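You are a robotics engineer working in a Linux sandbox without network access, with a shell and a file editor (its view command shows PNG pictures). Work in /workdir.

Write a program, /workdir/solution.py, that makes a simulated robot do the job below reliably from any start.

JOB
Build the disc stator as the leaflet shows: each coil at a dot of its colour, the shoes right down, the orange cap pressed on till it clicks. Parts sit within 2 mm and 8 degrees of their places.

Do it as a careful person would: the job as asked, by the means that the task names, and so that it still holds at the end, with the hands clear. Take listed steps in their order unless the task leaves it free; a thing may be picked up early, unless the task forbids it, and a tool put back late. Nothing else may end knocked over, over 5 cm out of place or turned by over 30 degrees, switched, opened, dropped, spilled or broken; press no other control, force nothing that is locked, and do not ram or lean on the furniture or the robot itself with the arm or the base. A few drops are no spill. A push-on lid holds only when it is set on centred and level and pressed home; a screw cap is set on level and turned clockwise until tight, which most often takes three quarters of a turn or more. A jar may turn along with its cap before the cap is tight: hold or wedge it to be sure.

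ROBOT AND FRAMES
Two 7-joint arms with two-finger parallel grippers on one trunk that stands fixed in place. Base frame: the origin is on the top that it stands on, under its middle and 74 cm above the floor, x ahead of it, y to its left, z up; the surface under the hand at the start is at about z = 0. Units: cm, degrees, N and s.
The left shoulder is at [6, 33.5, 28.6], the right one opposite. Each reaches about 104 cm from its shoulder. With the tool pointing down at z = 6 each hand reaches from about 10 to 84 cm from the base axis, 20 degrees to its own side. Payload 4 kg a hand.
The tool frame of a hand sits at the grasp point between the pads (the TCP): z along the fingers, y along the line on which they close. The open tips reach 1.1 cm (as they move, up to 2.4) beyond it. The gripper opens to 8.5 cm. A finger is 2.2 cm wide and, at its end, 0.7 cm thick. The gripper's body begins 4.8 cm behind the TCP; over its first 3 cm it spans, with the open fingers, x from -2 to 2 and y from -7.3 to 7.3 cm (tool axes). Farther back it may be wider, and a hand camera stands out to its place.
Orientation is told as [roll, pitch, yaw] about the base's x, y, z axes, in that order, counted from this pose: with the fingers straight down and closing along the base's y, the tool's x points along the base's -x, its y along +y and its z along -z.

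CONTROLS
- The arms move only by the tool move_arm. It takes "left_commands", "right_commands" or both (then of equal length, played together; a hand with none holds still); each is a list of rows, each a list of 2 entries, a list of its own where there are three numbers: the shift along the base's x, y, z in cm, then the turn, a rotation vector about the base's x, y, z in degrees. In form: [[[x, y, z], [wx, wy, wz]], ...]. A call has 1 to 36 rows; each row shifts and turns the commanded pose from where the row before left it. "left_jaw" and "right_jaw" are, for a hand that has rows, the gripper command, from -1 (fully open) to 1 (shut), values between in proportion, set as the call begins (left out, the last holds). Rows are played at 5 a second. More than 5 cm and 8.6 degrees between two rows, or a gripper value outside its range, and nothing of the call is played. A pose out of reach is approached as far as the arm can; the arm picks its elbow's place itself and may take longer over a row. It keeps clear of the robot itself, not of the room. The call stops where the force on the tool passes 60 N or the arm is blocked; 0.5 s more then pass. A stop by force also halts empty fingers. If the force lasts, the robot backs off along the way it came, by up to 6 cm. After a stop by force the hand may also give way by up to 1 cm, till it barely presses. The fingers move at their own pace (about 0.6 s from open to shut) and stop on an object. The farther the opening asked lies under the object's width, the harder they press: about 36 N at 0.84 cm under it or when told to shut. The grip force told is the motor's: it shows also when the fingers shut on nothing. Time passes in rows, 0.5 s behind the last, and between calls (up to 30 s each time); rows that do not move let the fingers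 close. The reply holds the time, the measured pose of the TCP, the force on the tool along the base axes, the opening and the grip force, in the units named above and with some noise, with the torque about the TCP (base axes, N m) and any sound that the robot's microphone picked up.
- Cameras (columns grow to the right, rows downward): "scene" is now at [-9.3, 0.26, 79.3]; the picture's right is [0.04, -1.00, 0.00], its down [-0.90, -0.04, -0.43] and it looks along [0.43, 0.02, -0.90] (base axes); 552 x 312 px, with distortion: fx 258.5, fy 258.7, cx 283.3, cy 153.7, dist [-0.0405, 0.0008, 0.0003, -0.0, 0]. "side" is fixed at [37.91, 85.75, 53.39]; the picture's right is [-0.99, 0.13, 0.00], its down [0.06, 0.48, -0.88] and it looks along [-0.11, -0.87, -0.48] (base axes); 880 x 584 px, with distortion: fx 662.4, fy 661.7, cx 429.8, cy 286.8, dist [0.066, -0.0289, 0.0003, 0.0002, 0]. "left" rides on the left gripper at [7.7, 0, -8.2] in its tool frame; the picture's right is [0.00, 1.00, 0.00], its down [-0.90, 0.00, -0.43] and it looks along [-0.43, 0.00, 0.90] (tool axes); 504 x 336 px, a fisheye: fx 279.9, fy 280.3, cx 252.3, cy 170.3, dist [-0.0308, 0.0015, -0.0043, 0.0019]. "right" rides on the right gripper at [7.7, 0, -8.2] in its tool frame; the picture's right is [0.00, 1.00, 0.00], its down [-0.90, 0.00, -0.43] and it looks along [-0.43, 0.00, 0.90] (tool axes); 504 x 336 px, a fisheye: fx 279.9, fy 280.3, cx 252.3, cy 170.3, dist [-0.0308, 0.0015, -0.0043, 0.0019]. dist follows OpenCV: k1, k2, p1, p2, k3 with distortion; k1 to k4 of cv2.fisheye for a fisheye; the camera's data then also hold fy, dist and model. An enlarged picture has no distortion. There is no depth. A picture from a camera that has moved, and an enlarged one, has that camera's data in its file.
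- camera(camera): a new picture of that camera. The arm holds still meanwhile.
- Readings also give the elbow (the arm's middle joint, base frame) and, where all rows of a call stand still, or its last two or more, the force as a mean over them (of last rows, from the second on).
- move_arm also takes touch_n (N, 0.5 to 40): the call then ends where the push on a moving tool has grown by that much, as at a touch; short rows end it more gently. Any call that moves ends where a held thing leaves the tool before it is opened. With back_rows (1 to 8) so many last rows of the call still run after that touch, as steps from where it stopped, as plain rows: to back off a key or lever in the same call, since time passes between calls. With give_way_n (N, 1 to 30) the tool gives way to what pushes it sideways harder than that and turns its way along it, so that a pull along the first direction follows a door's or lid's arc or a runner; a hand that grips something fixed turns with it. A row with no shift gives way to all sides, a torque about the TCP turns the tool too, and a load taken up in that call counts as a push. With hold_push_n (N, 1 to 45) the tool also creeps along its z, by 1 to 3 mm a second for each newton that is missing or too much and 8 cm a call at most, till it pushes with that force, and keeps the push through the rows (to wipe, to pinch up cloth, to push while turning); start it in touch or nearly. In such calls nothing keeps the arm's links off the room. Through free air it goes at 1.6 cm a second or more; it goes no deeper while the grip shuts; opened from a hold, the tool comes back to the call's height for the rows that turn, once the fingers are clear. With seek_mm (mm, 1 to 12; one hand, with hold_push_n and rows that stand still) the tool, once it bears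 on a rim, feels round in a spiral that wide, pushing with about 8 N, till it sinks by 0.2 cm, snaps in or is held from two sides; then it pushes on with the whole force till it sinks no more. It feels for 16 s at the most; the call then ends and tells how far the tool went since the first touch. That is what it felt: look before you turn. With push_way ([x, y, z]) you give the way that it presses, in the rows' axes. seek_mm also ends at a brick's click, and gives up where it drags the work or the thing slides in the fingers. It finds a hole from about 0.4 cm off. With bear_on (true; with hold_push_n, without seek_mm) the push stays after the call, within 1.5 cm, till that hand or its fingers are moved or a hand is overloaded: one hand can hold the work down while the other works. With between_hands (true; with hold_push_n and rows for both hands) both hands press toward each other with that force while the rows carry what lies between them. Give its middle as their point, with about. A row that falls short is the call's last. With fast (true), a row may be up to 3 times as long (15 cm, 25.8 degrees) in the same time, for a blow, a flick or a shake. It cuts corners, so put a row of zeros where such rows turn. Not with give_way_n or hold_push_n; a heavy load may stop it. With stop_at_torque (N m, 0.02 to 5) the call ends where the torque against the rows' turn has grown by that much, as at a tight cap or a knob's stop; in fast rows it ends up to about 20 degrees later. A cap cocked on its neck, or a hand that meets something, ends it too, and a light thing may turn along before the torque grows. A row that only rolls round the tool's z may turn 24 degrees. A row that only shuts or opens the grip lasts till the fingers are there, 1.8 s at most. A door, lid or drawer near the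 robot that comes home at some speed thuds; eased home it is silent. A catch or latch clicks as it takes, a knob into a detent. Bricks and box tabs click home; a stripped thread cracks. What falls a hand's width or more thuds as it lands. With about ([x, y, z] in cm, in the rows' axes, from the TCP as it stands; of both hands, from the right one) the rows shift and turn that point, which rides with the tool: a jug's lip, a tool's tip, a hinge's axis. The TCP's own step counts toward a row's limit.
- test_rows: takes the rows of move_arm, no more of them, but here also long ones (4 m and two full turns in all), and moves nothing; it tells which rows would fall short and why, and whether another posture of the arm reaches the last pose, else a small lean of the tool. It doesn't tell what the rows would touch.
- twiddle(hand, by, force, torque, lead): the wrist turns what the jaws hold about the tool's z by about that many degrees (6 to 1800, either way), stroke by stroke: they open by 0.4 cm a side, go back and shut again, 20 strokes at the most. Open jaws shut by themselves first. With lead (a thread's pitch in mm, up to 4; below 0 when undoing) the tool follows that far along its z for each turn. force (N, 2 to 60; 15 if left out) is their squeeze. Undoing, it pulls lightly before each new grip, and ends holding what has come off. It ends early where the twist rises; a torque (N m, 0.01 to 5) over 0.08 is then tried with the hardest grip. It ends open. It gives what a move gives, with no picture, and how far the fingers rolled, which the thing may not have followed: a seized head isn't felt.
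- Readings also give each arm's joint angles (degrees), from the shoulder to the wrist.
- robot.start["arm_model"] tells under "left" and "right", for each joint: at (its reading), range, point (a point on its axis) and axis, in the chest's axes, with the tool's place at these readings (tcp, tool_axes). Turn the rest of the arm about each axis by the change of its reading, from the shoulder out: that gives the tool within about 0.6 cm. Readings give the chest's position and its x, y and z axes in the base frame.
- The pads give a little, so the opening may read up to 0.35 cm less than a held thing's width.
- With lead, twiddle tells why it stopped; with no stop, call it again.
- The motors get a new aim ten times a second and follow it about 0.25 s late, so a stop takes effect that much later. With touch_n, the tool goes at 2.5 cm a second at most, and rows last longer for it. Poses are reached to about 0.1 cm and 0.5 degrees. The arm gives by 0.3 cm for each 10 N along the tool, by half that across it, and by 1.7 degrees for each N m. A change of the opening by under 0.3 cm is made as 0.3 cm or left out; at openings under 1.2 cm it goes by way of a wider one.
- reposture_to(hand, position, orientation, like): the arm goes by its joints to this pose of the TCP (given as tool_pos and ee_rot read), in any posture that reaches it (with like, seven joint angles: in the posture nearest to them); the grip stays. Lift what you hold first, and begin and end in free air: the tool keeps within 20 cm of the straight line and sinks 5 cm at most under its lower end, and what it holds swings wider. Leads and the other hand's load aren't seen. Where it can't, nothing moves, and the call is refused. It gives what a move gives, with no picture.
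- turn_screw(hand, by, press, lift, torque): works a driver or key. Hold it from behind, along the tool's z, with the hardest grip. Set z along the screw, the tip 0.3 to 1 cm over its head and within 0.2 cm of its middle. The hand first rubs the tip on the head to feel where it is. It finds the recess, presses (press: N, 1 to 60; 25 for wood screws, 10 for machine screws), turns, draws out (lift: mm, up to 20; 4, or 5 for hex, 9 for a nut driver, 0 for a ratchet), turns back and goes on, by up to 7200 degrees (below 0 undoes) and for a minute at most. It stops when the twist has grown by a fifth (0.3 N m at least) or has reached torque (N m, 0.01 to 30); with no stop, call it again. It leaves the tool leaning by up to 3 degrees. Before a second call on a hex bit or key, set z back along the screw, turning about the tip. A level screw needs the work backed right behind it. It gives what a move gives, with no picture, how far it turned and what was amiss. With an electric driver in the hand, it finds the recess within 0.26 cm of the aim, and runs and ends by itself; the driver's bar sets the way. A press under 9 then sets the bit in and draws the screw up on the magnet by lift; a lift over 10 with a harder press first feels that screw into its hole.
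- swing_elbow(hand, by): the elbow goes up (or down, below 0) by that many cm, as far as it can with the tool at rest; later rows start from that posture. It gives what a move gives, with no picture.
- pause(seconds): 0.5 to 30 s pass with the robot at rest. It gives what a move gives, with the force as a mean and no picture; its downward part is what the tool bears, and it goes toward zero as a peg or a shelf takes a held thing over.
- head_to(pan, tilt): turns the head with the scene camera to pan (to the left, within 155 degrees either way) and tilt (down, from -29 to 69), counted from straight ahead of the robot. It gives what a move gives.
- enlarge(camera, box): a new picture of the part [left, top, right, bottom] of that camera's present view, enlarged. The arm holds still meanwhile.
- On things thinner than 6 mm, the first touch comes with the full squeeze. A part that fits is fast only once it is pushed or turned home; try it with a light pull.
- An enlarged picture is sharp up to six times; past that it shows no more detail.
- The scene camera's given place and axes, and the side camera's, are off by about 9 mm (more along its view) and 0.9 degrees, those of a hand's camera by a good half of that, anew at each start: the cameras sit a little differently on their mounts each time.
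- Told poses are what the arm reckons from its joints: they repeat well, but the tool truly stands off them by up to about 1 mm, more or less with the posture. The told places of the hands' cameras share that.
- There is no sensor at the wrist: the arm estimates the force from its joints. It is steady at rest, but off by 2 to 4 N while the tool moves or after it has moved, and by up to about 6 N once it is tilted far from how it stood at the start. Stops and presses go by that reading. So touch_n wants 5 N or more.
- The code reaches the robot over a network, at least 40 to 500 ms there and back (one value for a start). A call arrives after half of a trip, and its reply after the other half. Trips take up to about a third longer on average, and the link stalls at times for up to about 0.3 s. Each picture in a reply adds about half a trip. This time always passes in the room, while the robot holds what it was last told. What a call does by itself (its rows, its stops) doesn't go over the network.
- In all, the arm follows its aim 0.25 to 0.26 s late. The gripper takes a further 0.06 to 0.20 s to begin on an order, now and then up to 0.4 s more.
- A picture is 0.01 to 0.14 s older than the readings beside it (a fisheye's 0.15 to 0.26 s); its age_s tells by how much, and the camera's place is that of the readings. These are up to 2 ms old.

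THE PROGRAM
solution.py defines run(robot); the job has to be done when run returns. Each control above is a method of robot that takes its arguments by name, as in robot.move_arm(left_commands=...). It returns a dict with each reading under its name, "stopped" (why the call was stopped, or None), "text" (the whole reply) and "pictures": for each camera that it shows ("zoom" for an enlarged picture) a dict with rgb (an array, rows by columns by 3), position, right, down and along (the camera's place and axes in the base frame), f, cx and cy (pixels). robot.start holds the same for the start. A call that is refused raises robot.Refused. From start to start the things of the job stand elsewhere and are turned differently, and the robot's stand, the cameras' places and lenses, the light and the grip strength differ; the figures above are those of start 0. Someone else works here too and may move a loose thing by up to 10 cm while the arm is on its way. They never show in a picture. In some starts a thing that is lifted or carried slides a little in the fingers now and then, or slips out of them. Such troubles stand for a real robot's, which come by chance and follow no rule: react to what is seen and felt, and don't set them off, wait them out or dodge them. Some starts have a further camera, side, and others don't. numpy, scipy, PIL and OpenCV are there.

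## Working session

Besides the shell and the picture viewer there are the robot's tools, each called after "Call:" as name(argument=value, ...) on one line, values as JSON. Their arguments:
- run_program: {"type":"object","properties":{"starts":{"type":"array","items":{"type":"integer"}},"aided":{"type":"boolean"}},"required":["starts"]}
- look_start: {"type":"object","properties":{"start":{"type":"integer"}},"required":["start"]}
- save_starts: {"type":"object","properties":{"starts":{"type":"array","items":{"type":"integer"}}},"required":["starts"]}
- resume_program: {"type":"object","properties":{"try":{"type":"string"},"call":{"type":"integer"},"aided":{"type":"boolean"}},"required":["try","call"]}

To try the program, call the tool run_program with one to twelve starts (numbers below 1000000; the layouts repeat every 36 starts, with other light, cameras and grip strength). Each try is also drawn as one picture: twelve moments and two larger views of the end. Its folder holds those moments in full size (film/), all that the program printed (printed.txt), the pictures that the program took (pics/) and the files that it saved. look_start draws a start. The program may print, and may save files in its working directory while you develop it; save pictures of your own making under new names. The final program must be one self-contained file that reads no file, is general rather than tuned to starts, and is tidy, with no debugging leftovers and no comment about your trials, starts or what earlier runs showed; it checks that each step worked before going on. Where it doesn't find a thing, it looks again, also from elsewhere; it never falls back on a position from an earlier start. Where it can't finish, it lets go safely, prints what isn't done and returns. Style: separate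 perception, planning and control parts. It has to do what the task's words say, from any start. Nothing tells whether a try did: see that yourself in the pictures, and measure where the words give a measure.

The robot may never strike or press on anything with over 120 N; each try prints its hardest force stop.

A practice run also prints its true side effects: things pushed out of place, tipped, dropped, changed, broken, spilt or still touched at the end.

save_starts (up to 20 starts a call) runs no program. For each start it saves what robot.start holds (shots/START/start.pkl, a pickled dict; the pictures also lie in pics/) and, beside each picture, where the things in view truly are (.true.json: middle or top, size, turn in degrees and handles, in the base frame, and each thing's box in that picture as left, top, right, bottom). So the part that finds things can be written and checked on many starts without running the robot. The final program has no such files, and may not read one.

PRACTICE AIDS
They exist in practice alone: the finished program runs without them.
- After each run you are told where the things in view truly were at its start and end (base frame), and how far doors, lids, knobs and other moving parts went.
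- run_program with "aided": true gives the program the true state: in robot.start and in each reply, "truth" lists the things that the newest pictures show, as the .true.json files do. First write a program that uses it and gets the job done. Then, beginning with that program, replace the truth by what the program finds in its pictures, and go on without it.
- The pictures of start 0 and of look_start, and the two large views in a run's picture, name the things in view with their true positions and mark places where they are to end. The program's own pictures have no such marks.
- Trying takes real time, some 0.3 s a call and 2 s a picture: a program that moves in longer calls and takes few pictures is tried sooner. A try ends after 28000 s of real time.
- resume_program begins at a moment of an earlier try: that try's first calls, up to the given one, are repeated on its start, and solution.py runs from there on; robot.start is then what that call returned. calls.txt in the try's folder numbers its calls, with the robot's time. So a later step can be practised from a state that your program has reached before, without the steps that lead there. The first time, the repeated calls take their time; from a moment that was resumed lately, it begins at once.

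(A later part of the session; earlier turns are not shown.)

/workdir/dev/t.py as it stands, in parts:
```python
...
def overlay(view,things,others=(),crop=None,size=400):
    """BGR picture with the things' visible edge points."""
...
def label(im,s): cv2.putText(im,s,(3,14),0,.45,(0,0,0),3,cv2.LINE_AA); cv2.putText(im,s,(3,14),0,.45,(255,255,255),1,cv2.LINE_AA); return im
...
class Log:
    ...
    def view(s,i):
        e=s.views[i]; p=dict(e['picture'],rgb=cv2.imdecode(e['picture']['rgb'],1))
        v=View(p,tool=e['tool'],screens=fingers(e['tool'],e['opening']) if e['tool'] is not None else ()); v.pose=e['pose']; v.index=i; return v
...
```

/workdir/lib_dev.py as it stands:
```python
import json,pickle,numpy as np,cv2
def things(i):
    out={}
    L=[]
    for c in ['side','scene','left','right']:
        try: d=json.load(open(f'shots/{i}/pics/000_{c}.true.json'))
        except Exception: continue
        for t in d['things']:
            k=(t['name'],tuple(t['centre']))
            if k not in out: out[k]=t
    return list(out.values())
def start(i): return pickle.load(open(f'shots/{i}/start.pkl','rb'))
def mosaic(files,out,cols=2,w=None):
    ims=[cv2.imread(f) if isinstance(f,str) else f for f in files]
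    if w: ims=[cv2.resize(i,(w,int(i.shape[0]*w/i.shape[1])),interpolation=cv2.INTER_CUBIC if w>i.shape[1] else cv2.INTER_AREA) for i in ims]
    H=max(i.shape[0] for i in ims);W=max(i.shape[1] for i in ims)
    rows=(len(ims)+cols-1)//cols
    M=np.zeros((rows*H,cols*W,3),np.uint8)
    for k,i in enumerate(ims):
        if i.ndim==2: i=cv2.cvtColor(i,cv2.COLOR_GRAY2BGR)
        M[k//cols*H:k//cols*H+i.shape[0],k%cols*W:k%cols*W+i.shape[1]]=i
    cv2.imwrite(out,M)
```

View /tmp/a.png

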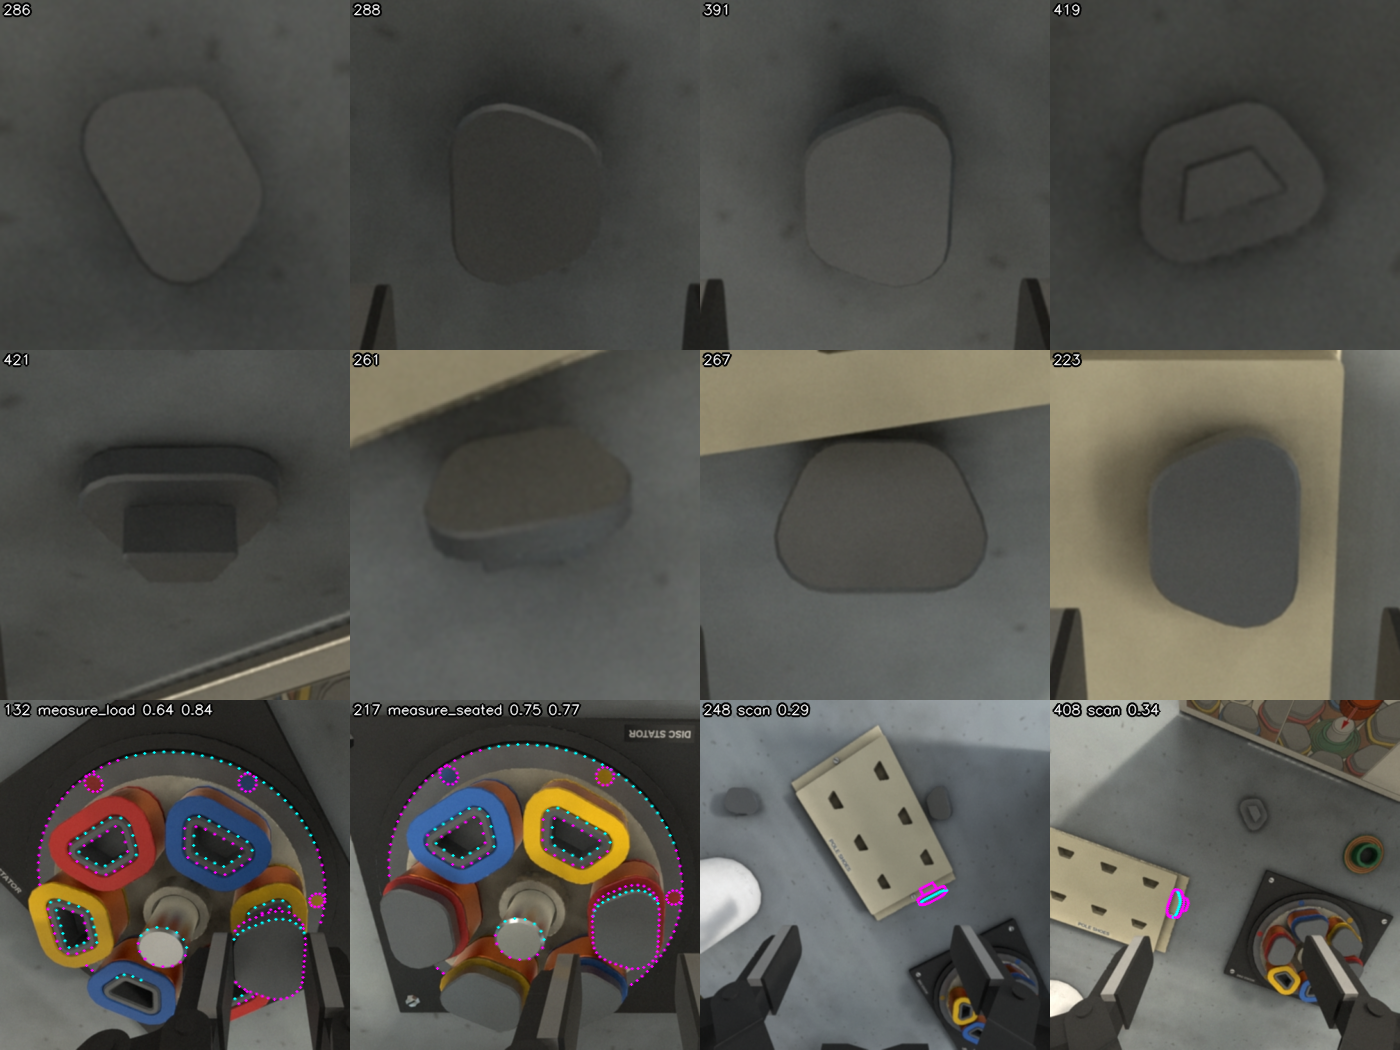

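```bash
cd /workdir && cat > /tmp/r1.py <<'E'
import sys; sys.path.insert(0,'/workdir/dev')
from t import *
lg=Log('011'); ims=[]
for i in (13,17):
    v=lg.view(i); y=dict(lg.views[23]['things'])['yoke']
    ims.append(label(overlay(v,[],crop=(y[:3,3]+(0,0,3),6.5),size=620),str(i)))
top=np.hstack(ims)
S=[label(cv2.resize(start(i)['pictures']['scene']['rgb'][...,::-1],(310,175),interpolation=cv2.INTER_AREA),str(i)) for i in (1,3,5,7,9,12,14,17,19,22,26,29,31,33,34,35)]
cv2.imwrite('/tmp/a.png',np.vstack([top]+[np.hstack(S[k:k+4]) for k in range(0,16,4)]))
E
python /tmp/r1.py
```

```text
(no output)
```

View /tmp/a.png

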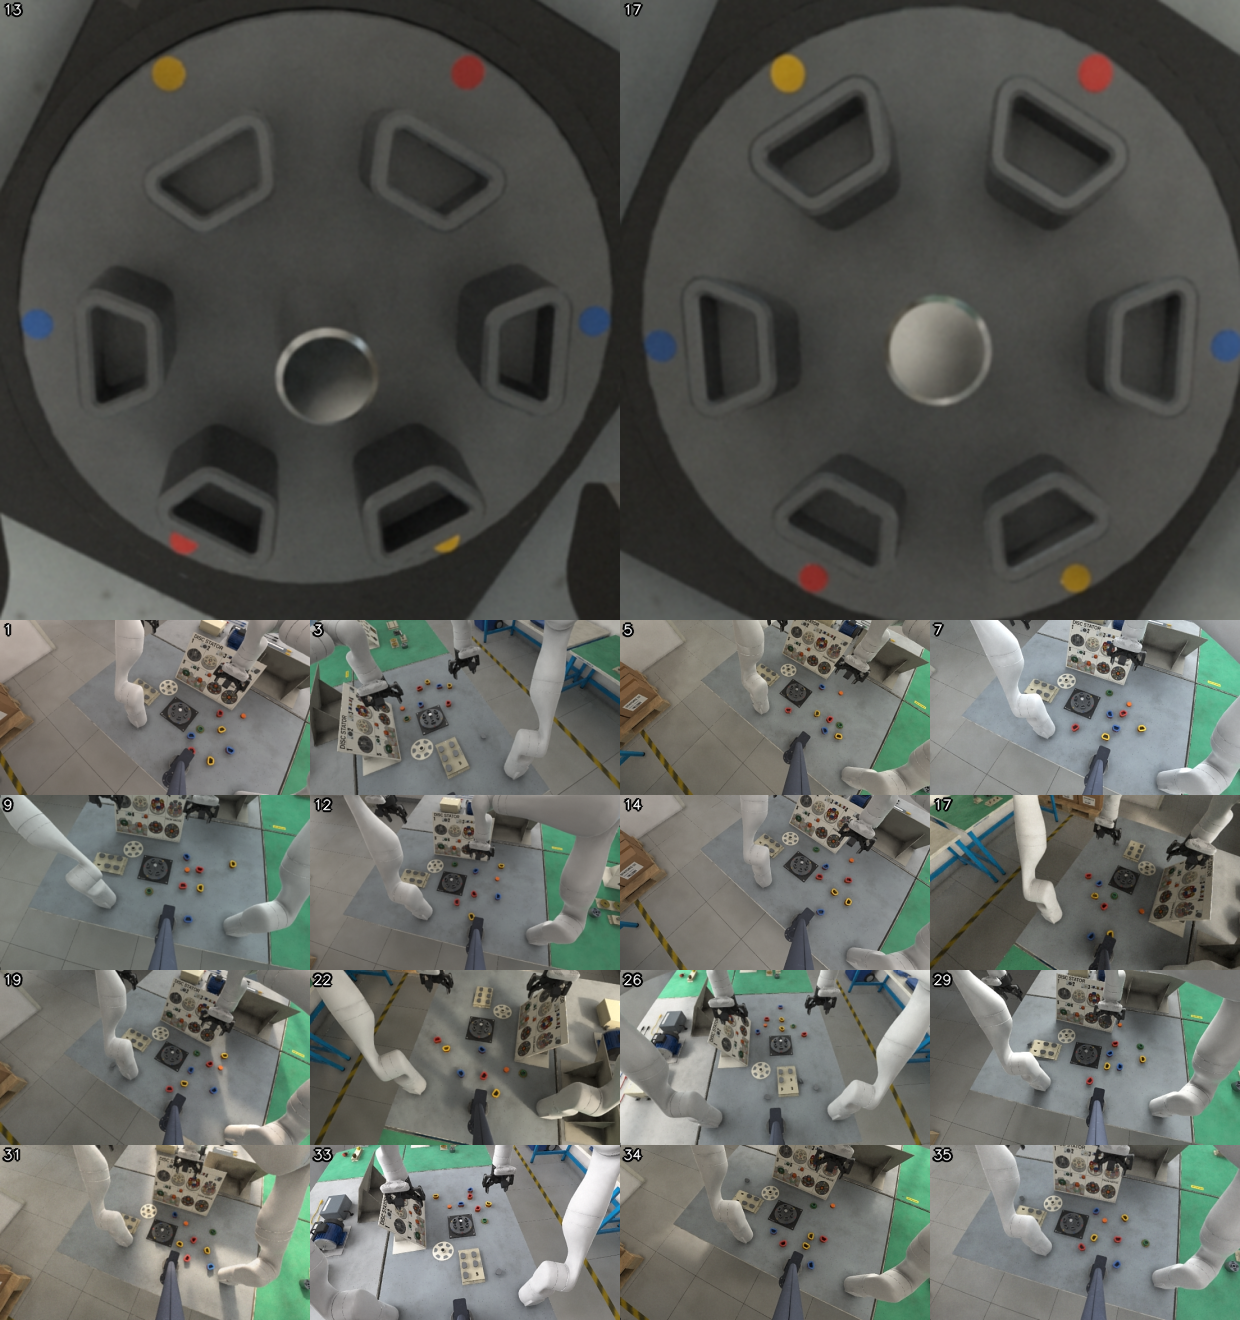

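```bash
cd /workdir && wc -l src/* && cat build.sh && cat src/s0* src/s1*
```

```text
  100 src/s0_geometry.py
  277 src/s1_shapes.py
  232 src/s2_vision.py
  132 src/s3_finding.py
  307 src/s4_planning.py
  240 src/s5_control.py
   77 src/s6_bench.py
  220 src/s7_scout.py
  193 src/s8_job.py
 1778 total
#!/bin/bash
# build.sh        -> final solution.py ; build.sh dev [file...] -> with dev hooks appended
cd /workdir
cat src/s*.py > /tmp/sol.py
cp /tmp/sol.py dev/sol.py
if [ "$1" = dev ]; then shift; for f in "$@"; do printf '\n\n' >> /tmp/sol.py; cat dev/$f >> /tmp/sol.py; done; fi
cp /tmp/sol.py solution.py
"""Builds the disc stator: disc, six coils, six pole shoes, connection ring, lock cap.

The parts are found with the head and hand cameras and measured by fitting their
outlines to the pictures. Each is taken from above, aligned with the yoke in one
picture that shows both, lowered by touch and checked. A part that lies badly is
first stood upright on a free spot. Units are cm, degrees and N; poses are 4 x 4.
"""
import contextlib
import itertools
from dataclasses import dataclass

import cv2
import numpy as np
from scipy.optimize import least_squares
from scipy.spatial.transform import Rotation

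# =============================================================================
# Geometry
# =============================================================================

X, Y, Z = np.eye(3)
TOOL_DOWN = np.diag([-1.0, 1.0, -1.0])
HANDS = ("left", "right")


def turn(axis, degrees):
    """Rotation matrices about a unit axis, for one angle or an array of them."""
    angle = np.radians(np.asarray(degrees, float))[..., None, None]
    k = np.cross(np.eye(3), np.asarray(axis, float))
    return np.eye(3) + np.sin(angle) * k + (1 - np.cos(angle)) * (k @ k)


def spin(vector):
    """Rotation matrices of rotation vectors."""
    return Rotation.from_rotvec(vector, degrees=True).as_matrix()


def spin_of(rotation):
    """Rotation vectors of rotation matrices."""
    return Rotation.from_matrix(rotation).as_rotvec(degrees=True)


def make_pose(position=(0, 0, 0), rotation=np.eye(3)):
    position = np.asarray(position, float)
    pose = np.zeros(np.broadcast_shapes(position.shape[:-1], rotation.shape[:-2]) + (4, 4))
    pose[..., :3, :3], pose[..., :3, 3], pose[..., 3, 3] = rotation, position, 1
    return pose


def flat_pose(x, y, z=0.0, yaw=0.0):
    return make_pose((x, y, z), turn(Z, yaw))


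def shifted(pose, shift):
    """The pose moved along the base axes."""
    return make_pose(pose[..., :3, 3] + shift, pose[..., :3, :3])


def inverse(pose):
    return np.linalg.inv(pose)


def carry(pose, points):
    """Points given in the pose's frame, told in the frame around it."""
    return points @ np.swapaxes(pose[..., :3, :3], -1, -2) + pose[..., None, :3, 3]


def unit(vector):
    return vector / np.maximum(np.linalg.norm(vector, axis=-1, keepdims=True), 1e-9)


def wrap(degrees):
    return (degrees + 180) % 360 - 180


def yaw_of(pose):
    return np.degrees(np.arctan2(pose[..., 1, 0], pose[..., 0, 0]))


def tilt_of(pose):
    return np.degrees(np.arccos(np.clip(pose[..., 2, 2], -1, 1)))


def distance(a, b):
    """Distance between two poses or points, seen from above."""
    a, b = (np.asarray(v)[:2, 3] if np.ndim(v) == 2 else np.asarray(v)[:2] for v in (a, b))
    return float(np.linalg.norm(a - b))


def angle_between(a, b):
    return float(np.linalg.norm(spin_of(a[:3, :3] @ b[:3, :3].T)))


def grid(reach, step):
    """Level shifts that cover a round patch."""
    line = np.arange(-np.floor(reach / step), np.floor(reach / step) + 1) * step
    shifts = np.array([(x, y, 0.0) for x in line for y in line])
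    return shifts[np.linalg.norm(shifts, axis=1) <= reach + 1e-6]


# =============================================================================
# The things of the job
# =============================================================================

FLANK = 24.0            # slant of the flanks of teeth, coils and shoes
TOOTH_RADIUS = 4.2
TOOTH_TOP = 3.87
POST_TOP = 5.3
PLATE_TOP = 1.4
DOT_RADIUS = 6.6
TRAY_TOP = 1.6
TRAY_FLOOR = 0.4
SLOTS = [flat_pose(0, 0, 0, 60 * k) @ flat_pose(TOOTH_RADIUS, 0) for k in range(6)]
COIL_COLOURS = ("red", "yellow", "blue")


def circle(radius, corners=24):
    return radius * turn(Z, np.arange(corners) * 360 / corners)[:, :2, 0]


def oblong(half_x, half_y):
    return np.array([(1, -1), (1, 1), (-1, 1), (-1, -1)]) * (half_x, half_y)


def wedge(half_depth, half_width, corner):
    """A trapezoid with round corners and its wide side toward +x."""
    slant = np.radians(FLANK)
    outline = []
    for x, first, last, count in ((1, 0, 90 + FLANK, 6), (-1, 90 + FLANK, 180, 4)):
        x *= half_depth - corner
        y = half_width + x * np.tan(slant) - corner / np.cos(slant)
        outline.append((x, y) + corner * turn(Z, np.linspace(first, last, count))[:, :2, 0])
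    half = np.vstack(outline)
    return np.vstack([half, half[::-1] * (1, -1)])


def placed(outline, pose):
    return outline @ pose[:2, :2].T + pose[:2, 3]


def along_outline(outline, step):
    """Evenly spread points of a counter-clockwise outline, and its outward normals there."""
    sides = np.roll(outline, -1, 0) - outline
    ends = np.cumsum(np.linalg.norm(sides, axis=1))
    count = max(8, round(ends[-1] / step))
    at = (np.arange(count) + 0.5) * ends[-1] / count
    k = np.searchsorted(ends, at)
    way = unit(sides[k])
    return outline[k] + sides[k] - way * (ends[k] - at)[:, None], way[:, ::-1] * (1, -1)


def clip_rays(normals, offsets, start, way):
    """The stretch of each ray start + t * way that lies behind all the planes."""
    room, rate = offsets - start @ normals.T, way @ normals.T
    t = room / np.where(np.abs(rate) < 1e-9, 1e-9, rate)
    return np.where(rate < -1e-9, t, -np.inf).max(-1), np.where(rate < -1e-9, np.inf, t).min(-1)


def walls(outline):
    normals = unit(np.roll(outline, -1, 0) - outline)[:, ::-1] * (1, -1)
    return normals, (normals * outline).sum(1)


@dataclass
class Prism:
    """An upright block with a convex outline and convex holes."""
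    outline: np.ndarray
    bottom: float
    top: float
    holes: tuple = ()
    foot: bool = True       # whether its lower edges show
    head: bool = True       # whether its upper edges show
    sides: bool = False     # whether the contours of its wall show
    bevel: float = 0.0

    def rims(self):
        """Its level edges that show: outline, whether their wall faces outward, height, way of their face."""
        for shows, z, up in ((self.head, self.top, 1), (self.foot, self.bottom, -1)):
            if shows:
                yield self.outline, 1, z - self.bevel * (up > 0), up
                yield from ((hole, -1, z, up) for hole in self.holes)

    def edges(self, step):
        """Rows of: point, direction, the normals of its two faces, how plain it is when both show."""
        for outline, outward, z, up in self.rims():
            for point, (x, y) in zip(*along_outline(outline, step)):
                yield *point, z, -y, x, 0, outward * x, outward * y, 0, 0, 0, up, 0.4
        normals = walls(self.outline)[0]
        for z in np.arange(self.bottom + step, self.top - step / 2, step) if self.sides else ():
            for corner, after, before in zip(self.outline, normals, np.roll(normals, 1, 0)):
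                yield *corner, z, 0, 0, 1, *after, 0, *before, 0, 0.0

    def skin(self):
        """Points on its faces, near their edges, with the normals there."""
        points, normals = along_outline(self.outline, 0.5)
        for point, normal in zip(points, normals):
            for z, up in [(self.top, 1)] * self.head + [(self.bottom, -1)] * self.foot:
                yield *(point - 0.2 * normal), z, 0, 0, up
            if self.head or self.foot:
                yield *point, (self.top + self.bottom) / 2, *(0.3 * normal), 0

    def blocks(self, start, way):
        """Whether rays of unit direction run through its material."""
        near, far = clip_rays(*walls(self.outline), start[..., :2], way[..., :2])
        heights = np.array([self.top - self.bevel, -self.bottom])
        low, high = clip_rays(np.array([Z, -Z]), heights, start, way)
        near, far = np.maximum(np.maximum(near, low), 0), np.minimum(far, high)
        depth = far - near
        for hole in self.holes:
            low, high = clip_rays(*walls(hole), start[..., :2], way[..., :2])
            depth = depth - np.maximum(np.minimum(far, high) - np.maximum(near, low), 0)
        return depth > 0.02


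@dataclass(eq=False)
class Shape:
    """A rigid thing; its frame stands under its middle when it is upright."""
    name: str
    paint: str
    prisms: list
    step: float = 0.25              # spacing of the edge points
    period: float = 360.0           # the turn after which it looks the same; 0 if round
    marks: tuple = ()               # flat outlines, each with its height
    topples: tuple = ()             # other ways to lie: (direction, angle) of the tilt
    pinch: float = 0.0              # height down to which the finger tips take it
    grip: Prism = None              # where they take it, if not by its first prism
    reversible: bool = False        # whether it is the same upside down

    def __post_init__(self):
        rows = [row for prism in self.prisms for row in prism.edges(self.step)]
        for outline, z in self.marks:
            rows += [(*p, z, -y, x, 0, *Z, *Z, 1) for p, (x, y) in zip(*along_outline(outline, self.step / 2))]
        self.points, self.tangents, *self.faces, self.crease = np.split(np.array(rows, float), [3, 6, 9, 12], 1)
        self.skin, self.skin_normals = np.split(np.array([row for p in self.prisms for row in p.skin()]), 2, 1)
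        self.corners = np.array([(*c, z) for p in self.prisms for c in p.outline for z in (p.bottom, p.top)])
        self.grip = self.grip or self.prisms[0]
        self.half = np.abs(self.corners).max(0)[:2]
        self.height = self.corners[:, 2].max()
        self.middle = Z * self.height / 2
        self.radius = np.linalg.norm(self.corners - self.middle, axis=1).max()

    def blocks(self, start, way):
        return np.any([prism.blocks(start, way) for prism in self.prisms], axis=0)

    def edge_weights(self, eye):
        """How plainly each edge point shows from eyes in its own frame: 0 hidden, 1 on its contour."""
        way = unit(eye[..., None, :] - self.points)
        one, other = ((way * normals).sum(-1) > 0 for normals in self.faces)
        weights = np.where(one & other, self.crease[:, 0], 1.0) * (one | other)
        facing = np.nonzero(weights)
        weights[facing] *= ~self.blocks(self.points[facing[-1]], way[facing])
        return weights

    def lying(self, rotation, x, y, floor=0.0):
        """Its poses with these rotations, on a floor, with its middle over a point."""
        low = (self.corners @ np.swapaxes(rotation, -1, -2))[..., 2].min(-1)
        position = (x, y, floor) - (rotation @ self.middle) * (1, 1, 0) - low[..., None] * Z
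        return make_pose(position, rotation)

    def rests(self):
        """For each way in which it can rest, the upright first: its rotations, finely enough for a first match."""
        rests = [turn(Z, np.arange(0, max(self.period, 1), min(12.0, 36.0 / self.radius)))]
        for direction, angle in self.topples:
            yaws = np.arange(0, 360 if self.period or angle < 180 else 1, 12.0)
            rests.append(turn(Z, yaws) @ turn(turn(Z, direction) @ Y, angle))
        return rests


SHOE_PLATE = wedge(1.34, 1.77, 0.95)
SIDES = (0, 90 + FLANK, 180, 270 - FLANK)

YOKE = Shape("yoke", "plain", [
    Prism(circle(6.98, 48), 0.6, PLATE_TOP, foot=False),
    Prism(circle(0.955), PLATE_TOP, POST_TOP, foot=False, bevel=0.08),
    *[Prism(placed(wedge(0.89, 1.277, 0.52), slot), PLATE_TOP, TOOTH_TOP,
            (placed(wedge(0.533, 0.888, 0.18), slot),), foot=False) for slot in SLOTS]],
    step=0.4, period=60,
    marks=[(circle(0.375) + DOT_RADIUS * slot[:2, 0], PLATE_TOP) for slot in SLOTS])
NEST = Shape("nest", "plain", [Prism(oblong(7.85, 8.7), 0, 0.6, foot=False)], step=1.0, period=180,
             marks=[(circle(6.98, 48), PLATE_TOP)])
COVER = Shape("stator's room", "plain", [Prism(circle(7.5), 0, 4.0)], step=5)
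TRAY = Shape("tray", "plain", [Prism(oblong(5.7, 8.4), 0, TRAY_TOP), Prism(oblong(5.7, 9.9), 0, TRAY_FLOOR)],
             step=1.0, marks=[(SHOE_PLATE + (x, y), 2.1) for x in (-2.55, 3.45) for y in (-5.5, 0, 5.5)])
DISC = Shape("insulating disc", "plain", [
    Prism(circle(1.49), 0.25, 1.4, (circle(0.985),), foot=False),
    Prism(circle(6.05, 48), 0, 0.25, [placed(wedge(0.933, 1.326, 0.563), slot) for slot in SLOTS], foot=False)],
    step=0.4, period=60, pinch=0.55)
FLANGE, BORE = wedge(1.62, 2.08, 1.25), (wedge(0.968, 1.387, 0.624),)
COILS = {colour: Shape(f"{colour} coil", colour, [
    Prism(FLANGE, 2.0, 2.2, BORE, foot=False), Prism(FLANGE, 0, 0.2, BORE, head=False),
    Prism(wedge(1.52, 1.97, 1.15), 0.2, 2.0, BORE, foot=False, head=False, sides=True)],
    topples=[(side, 90) for side in SIDES[:3]], pinch=1.25, grip=Prism(FLANGE, 0, 2.2), reversible=True)
    for colour in COIL_COLOURS}
SHOE = Shape("pole shoe", "plain", [
    Prism(SHOE_PLATE, 1.2, 1.8, sides=True, bevel=0.07), Prism(wedge(0.46, 0.8, 0.15), 0, 1.2, head=False, sides=True)],
    topples=[(side, 52) for side in SIDES] + [(0, 180)], pinch=1.32)
RING = Shape("connection ring", "green", [
    Prism(circle(1.41), 0.25, 1.3, (circle(1.0),), foot=False, sides=True), Prism(circle(2.4), 0, 0.25, (circle(1.0),))],
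    period=0, topples=[(0, 180)], pinch=0.6)
CAP = Shape("lock cap", "orange", [
    Prism(circle(1.43), 0, 1.2, (circle(0.97),), head=False, sides=True),
    Prism(circle(1.43), 1.2, 1.5, foot=False, bevel=0.08)],
    step=0.2, period=0, topples=[(0, 90), (0, 180)], pinch=0.6, grip=Prism(circle(1.43), 0, 1.5))
PARTS = [DISC, *COILS.values(), SHOE, RING, CAP]
NEEDED = {DISC: 1, **dict.fromkeys(COILS.values(), 2), SHOE: 6, RING: 1, CAP: 1}

# The leaflet is a board that leans back from its lower edge, with its face toward -x.
LEAFLET = Shape("leaflet", "plain", [Prism(oblong(15.8, 21.0), -0.3, 0, foot=False)], step=1.5)
LEAFLET_LEAN = make_pose(rotation=turn(Y, -57.0)) @ flat_pose(15.8, 0)


@dataclass(eq=False)
class Thing:
    shape: Shape
    pose: np.ndarray
    score: float = 1.0      # how well the pictures bore it out
    doubt: float = 0.0      # how far off its place may be
    evidence: float = 0.0   # the score, weighed by how much of it showed
    setbacks: int = 0       # how often the hand has come for it

    @property
    def middle(self):
        return carry(self.pose, self.shape.middle[None])[0]

    @property
    def upright(self):
        return tilt_of(self.pose) < 8

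    def levelled(self, floors):
        """Its pose, set level on the nearest floor if it stands upright."""
        pose = self.pose
        if self.shape.reversible and tilt_of(pose) > 90:
            pose = pose @ make_pose(2 * self.shape.middle, turn(X, 180))
        if tilt_of(pose) > 8:
            return pose
        low = self.middle[2] - self.shape.height / 2
        floor = min(floors, key=lambda z: abs(z - low))
        return flat_pose(*self.middle[:2], floor if abs(floor - low) < 0.35 else low, yaw_of(pose))

    def hides(self, points, eye):
        local = inverse(self.pose)
        points, eye = carry(local, points), carry(local, eye[None])
        return self.shape.blocks(points, unit(eye - points))


# =============================================================================
# The hand
# =============================================================================

CAMERA = np.array([7.7, 0.0, -8.2])     # in the tool's frame
HALF_FINGER = 1.1
FINGER = Shape("finger", "plain", [     # from the middle of its tip's inner edge, outward along +y
    Prism(oblong(1.2, 0.42) + (0, 0.37), -3.9, 0.05), Prism(oblong(0.9, 0.7) + (0, 0.7), -3.9, -0.5),
    Prism(oblong(2.0, 2.0) + (0, 1.7), -10, -3.6)], step=2)


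def finger_reach(opening):
    """How far the finger tips stand beyond the tool's point."""
    return np.sqrt(5.715 ** 2 - (opening / 2 - 0.63) ** 2) - 3.295


def fingers(tool, opening):
    tip = make_pose((0, opening / 2, finger_reach(opening)))
    return [Thing(FINGER, tool @ flat_pose(0, 0, 0, yaw) @ tip) for yaw in (0, 180)]


def hand_balls(opening):
    """Balls (x, y, z, radius) in the tool's frame that cover the hand and the wrist."""
    y, tip = opening / 2, finger_reach(max(opening - 1.4, 0))
    finger = [(x, y + 0.35, tip - 0.35, 0.35) for x in (-0.75, 0, 0.75)]
    finger += [(x, y + 0.65, tip - back, 0.7) for x in (-0.4, 0.4) for back in (1.3, 2.4, 3.5)]
    finger += [(0, y + 1.6, tip - 5.2, 1.9), (0, 3.4 + 0.21 * opening, -5.5, 2.2), (0, 2.5, -7.5, 3.0)]
    body = [(0, 0, -z, 4.4) for z in (11, 16, 21, 26, 31)]
    body += [(8.3, 0, -9.4, 2.1), (5.5, 0, -11, 2.0), (4.6, 0, -15.5, 3.2), (-3.8, 0, -9.2, 2.5)]
    return np.vstack([finger, np.array(finger) * (1, -1, 1, 1), body])
```

```bash
cd /workdir && cat src/s2*
```

```text
# =============================================================================
# Perception: measuring things in pictures
# =============================================================================

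# Paints as: hue, spread of the hue, least saturation.
HUES = {"red": (0, 11, 0.45), "orange": (22, 9, 0.6), "yellow": (45, 12, 0.55), "green": (140, 40, 0.3),
        "blue": (216, 18, 0.42)}


def likeness(rgb, paint):
    """How much each colour of an array looks like a paint, from 0 to 1."""
    hsv = cv2.cvtColor(np.asarray(rgb, np.float32).reshape(-1, 1, 3), cv2.COLOR_RGB2HSV)
    hue, saturation, value = hsv.reshape(np.shape(rgb)).T
    if paint == "plain":
        return np.clip((0.5 - saturation) / 0.15, 0, 1).T
    middle, spread, least = HUES[paint]
    like = np.clip(2 - 1.5 * np.abs(wrap(hue - middle)) / spread, 0, 1)
    like *= np.clip(0.5 + 2.5 * (saturation / least - 1), 0, 1) * np.clip(value / 15 - 1, 0, 1)
    return like.T


class View:
    """A picture and the camera that took it."""

    def __init__(self, picture, correction=np.eye(4), tool=None, screens=()):
        self.rgb = cv2.GaussianBlur(np.asarray(picture["rgb"], np.float32), (0, 0), 0.7)
        self.size = np.array(self.rgb.shape[1::-1])
        axes = Rotation.from_matrix(np.transpose([picture[k] for k in ("right", "down", "along")]))
        self.told = make_pose(picture["position"], axes.as_matrix())
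        self.pose = correction @ self.told
        self.focal = np.array([picture["f"], picture.get("fy", picture["f"])])
        self.centre = np.array([picture["cx"], picture["cy"]])
        self.fisheye = picture.get("model") == "fisheye"
        self.dist = np.asarray(picture.get("dist", np.zeros(5)))
        self.tool = tool            # the pose of the hand that carries the camera
        self.screens = screens      # that hand's fingers

    @property
    def eye(self):
        return self.pose[:3, 3]

    def bend(self, flat):
        """The lens's effect on ideal picture coordinates."""
        r = np.maximum(np.linalg.norm(flat, axis=-1, keepdims=True), 1e-9)
        if self.fisheye:
            angle = np.arctan(r)
            return flat * angle / r * np.polyval([*self.dist[3::-1], 1], angle ** 2)
        return flat * np.polyval([self.dist[1], self.dist[0], 1], np.minimum(r, 2.5) ** 2)

    def project(self, points, pose=None):
        pose = self.pose if pose is None else pose
        local = (points - pose[:3, 3]) @ pose[:3, :3]
        return self.bend(local[..., :2] / np.maximum(local[..., 2:], 1e-3)) * self.focal + self.centre

    def on_level(self, pixels, z):
        """Where the rays through pixels meet a level plane."""
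        bent = flat = (np.asarray(pixels, float) - self.centre) / self.focal
        for _ in range(30):
            flat = flat + bent - self.bend(flat)
        rays = np.concatenate([flat, np.ones_like(flat[..., :1])], -1) @ self.pose[:3, :3].T
        return self.eye + rays * (z - self.eye[2]) / np.minimum(rays[..., 2:], -1e-3)

    def shows(self, points, border=3):
        pixels = self.project(points)
        return np.all((pixels > border) & (pixels < self.size - 1 - border), axis=-1)

    def clear(self, points, others=()):
        """Which points are in the picture and not behind a finger or one of the other things."""
        clear = self.shows(points)
        for thing in (*self.screens, *others):
            clear &= ~thing.hides(points, self.eye)
        return clear

    def scale(self, point):
        """Pixels to a centimetre at a point."""
        return self.focal[0] / np.linalg.norm(point - self.eye)

    def colours(self, pixels):
        pixels = np.clip(pixels, -1e4, 1e4).astype(np.float32)
        rows = pixels.reshape(len(pixels), -1, 2)
        colours = cv2.remap(self.rgb, rows, None, cv2.INTER_LINEAR, borderMode=cv2.BORDER_REPLICATE)
        return colours.reshape(*pixels.shape[:-1], 3)

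    def plan_view(self, centre, half, cell):
        """The picture laid on the level plane through centre: colours and points, x along the columns."""
        line = np.arange(-half, half + 1) * cell
        points = centre + np.stack([*np.meshgrid(line, line), np.zeros((len(line),) * 2)], -1)
        return self.colours(self.project(points)), points

    def edges_near(self, pixels, normals, reach):
        """The plainest edge along each normal: how far off it lies, and its strength from 0 to 1."""
        steps = np.arange(-reach - 1.5, reach + 1.6, 0.5)
        line = pixels[:, None] + steps[:, None] * normals[:, None]
        aside = (normals[:, ::-1] * (1, -1))[:, None]
        profile = np.mean([self.colours(line + k * aside) for k in (-1.5, 0, 1.5)], axis=0)
        slope, steps = np.linalg.norm(profile[:, 2:] - profile[:, :-2], axis=2), steps[1:-1]
        low, peak, high = slope[:, :-2], slope[:, 1:-1], slope[:, 2:]
        strength = peak / (peak + 4 + 0.04 * profile[:, 2:-2].mean(2)) * ((peak >= low) & (peak > high))
        offsets = steps[1:-1] + 0.25 * (low - high) / np.minimum(low - 2 * peak + high, -1e-6)
        best = np.argmax(strength ** 2 * np.exp(-0.5 * (steps[1:-1] / reach) ** 2), axis=1)
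        rows = np.arange(len(pixels))
        return np.clip(offsets[rows, best], -reach - 1, reach + 1), strength[rows, best]


@dataclass
class Trace:
    """A thing's edge points, and where one picture shows them."""
    view: View
    points: np.ndarray      # in the thing's frame
    pixels: np.ndarray
    normals: np.ndarray
    weights: np.ndarray

    def misses(self, pose, camera=None):
        return ((self.view.project(carry(pose, self.points), camera) - self.pixels) * self.normals).sum(1)


def outline_in(view, thing, others):
    """The edge points of a thing that a view should show: indices, weights, pixels, normals there."""
    shape, pose = thing.shape, thing.pose
    points = carry(pose, shape.points)
    weights = shape.edge_weights(carry(inverse(pose), view.eye[None])[0]) * view.clear(points, others)
    seen = np.flatnonzero(weights)
    pixels = view.project(points[seen])
    way = unit(view.project(points[seen] + 0.01 * shape.tangents[seen] @ pose[:3, :3].T) - pixels)
    return seen, weights[seen], pixels, way[:, ::-1] * (1, -1)


def trace(view, thing, others, reach):
    seen, weights, pixels, normals = outline_in(view, thing, others)
    offsets, strength = view.edges_near(pixels, normals, reach) if len(seen) else np.zeros((2, 0))
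    return Trace(view, thing.shape.points[seen], pixels + offsets[:, None] * normals, normals, weights * strength)


def fit(views, thing, slack, others=(), axes=np.eye(3), reach=0.3):
    """The thing, moved so that its edges meet those in the pictures.

    slack tells how far it may plausibly shift along and turn about the axes.
    """
    def moved(change):
        rotation = spin(axes @ change[3:])
        return make_pose(thing.middle + axes @ change[:3], rotation) @ shifted(thing.pose, -thing.middle)

    change, nudges = np.zeros(6), np.diag([0.01] * 3 + [0.2] * 3)
    stiffness = np.diag(1 / np.square(slack))
    if not thing.shape.period:
        axis = thing.pose[:3, 2] @ axes
        stiffness[3:, 3:] += 100 * np.outer(axis, axis)
    for share in (1.0, 0.7, 0.45, 0.3, 0.15, 0.0):
        now = Thing(thing.shape, moved(change))
        reaches = [max(1.5, share * reach * view.scale(now.middle)) for view in views]
        traces = [trace(view, now, others, pixels) for view, pixels in zip(views, reaches)]
        weights = np.concatenate([t.weights for t in traces])
        noise = np.concatenate([np.full(len(t.weights), 0.4 * pixels) for t, pixels in zip(traces, reaches)])

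        def misses(change):
            return np.concatenate([t.misses(moved(change)) for t in traces]) / noise

        slopes = np.transpose([(misses(change + nudge) - misses(change)) / nudge.sum() for nudge in nudges])
        for _ in range(4):
            miss = misses(change)
            weighted = slopes.T * (0.25 * weights / (1 + miss ** 2))
            change = change - np.linalg.solve(weighted @ slopes + stiffness, weighted @ miss + stiffness @ change)
    found = Thing(thing.shape, moved(change))
    scores, amounts = np.transpose([support(view, found, others) for view in views])
    found.score, found.evidence = scores.min(), scores @ np.sqrt(amounts)
    return found


def support(view, thing, others=()):
    """How well a picture bears out a thing's edges, from 0 to 1, and how much of them it shows."""
    seen, weights, pixels, normals = outline_in(view, thing, others)
    if len(seen) < 10:
        return 0.0, 0.0
    play = max(1.0, 0.04 * view.scale(thing.middle))
    across = (normals[:, ::-1] * (1, -1))
    places = pixels[:, None] + np.array([-play, 0, play])[:, None] * normals[:, None]
    slopes = [np.square(view.colours(places + 0.7 * way[:, None]) - view.colours(places - 0.7 * way[:, None])).sum(2)
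              for way in (normals, across)]
    floor = np.square(2.5 + 0.025 * view.colours(places).mean(2))
    agreement = ((slopes[0] - slopes[1]) / (slopes[0] + slopes[1] + floor)) @ (0.25, 0.5, 0.25)
    whole = thing.shape.edge_weights(carry(inverse(thing.pose), view.eye[None])[0]).sum()
    return agreement @ weights / max(weights.sum(), 0.6 * whole), weights.sum()


def painted(view, thing, others=()):
    """The share of a thing's faces that has its paint."""
    shape = thing.shape
    points, normals = carry(thing.pose, shape.skin), shape.skin_normals @ thing.pose[:3, :3].T
    weights = np.maximum((unit(view.eye - points) * normals).sum(1), 0) * view.clear(points, [thing, *others])
    return float(likeness(view.colours(view.project(points)), shape.paint) @ weights / (weights.sum() + 0.01))


def edge_field(colours):
    """Two maps whose product with (cos 2a, sin 2a) tells how plainly an edge faces the direction a."""
    dx, dy = (cv2.Sobel(colours, cv2.CV_32F, k, 1 - k, scale=1 / 8) for k in (1, 0))
    xx, yy, xy = (dx * dx).sum(2), (dy * dy).sum(2), (dx * dy).sum(2)
    total = xx + yy + np.square(2 + 0.02 * colours.mean(2))
    return cv2.GaussianBlur(np.dstack([(xx - yy) / total, 2 * xy / total]), (0, 0), 0.8)


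def guesses(view, shape, centre, reach, rotations, floor, count):
    """The poses near a point, in the given rotations, whose edges best match a picture."""
    centre = np.array([*centre[:2], floor + shape.height / 2])
    cell = max(1.0 / view.scale(centre), shape.radius / 30)
    poses = shape.lying(rotations, *centre[:2], floor)
    weights = shape.edge_weights(carry(inverse(poses), view.eye[None])[:, 0])

    def laid_flat(points):
        rays = carry(poses, points) - view.eye
        return (view.eye + rays * (centre[2] - view.eye[2]) / rays[..., 2:] - centre)[..., :2] / cell

    flat = laid_flat(shape.points)
    way = unit(laid_flat(shape.points + 0.01 * shape.tangents) - flat)
    facing = np.stack([way[..., 1] ** 2 - way[..., 0] ** 2, -2 * way[..., 0] * way[..., 1]], -1)
    facing *= (weights / np.sqrt(weights.sum(1, keepdims=True)))[..., None]
    half, steps = int(np.abs(flat).max()) + 2, int(reach / cell) + 1
    colours, points = view.plan_view(centre, half + steps, cell)
    field = edge_field(colours) * view.shows(points)[..., None]
    best, which = np.full((2 * steps + 1,) * 2, -1.0, np.float32), np.zeros((2 * steps + 1,) * 2, int)
    for k, spots in enumerate(np.rint(flat).astype(int) + half):
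        pattern = np.zeros((2 * half + 1, 2 * half + 1, 2), np.float32)
        np.add.at(pattern, (spots[:, 1], spots[:, 0]), facing[k])
        scores = cv2.matchTemplate(field, pattern, cv2.TM_CCORR)
        which[scores > best] = k
        best = np.maximum(best, scores)
    peaks = np.argwhere(best >= cv2.dilate(best, np.ones((5, 5))))
    peaks = peaks[np.argsort(-best[tuple(peaks.T)])[:count]]
    return [shifted(poses[which[row, column]], ((column - steps) * cell, (row - steps) * cell, 0))
            for row, column in peaks]
```

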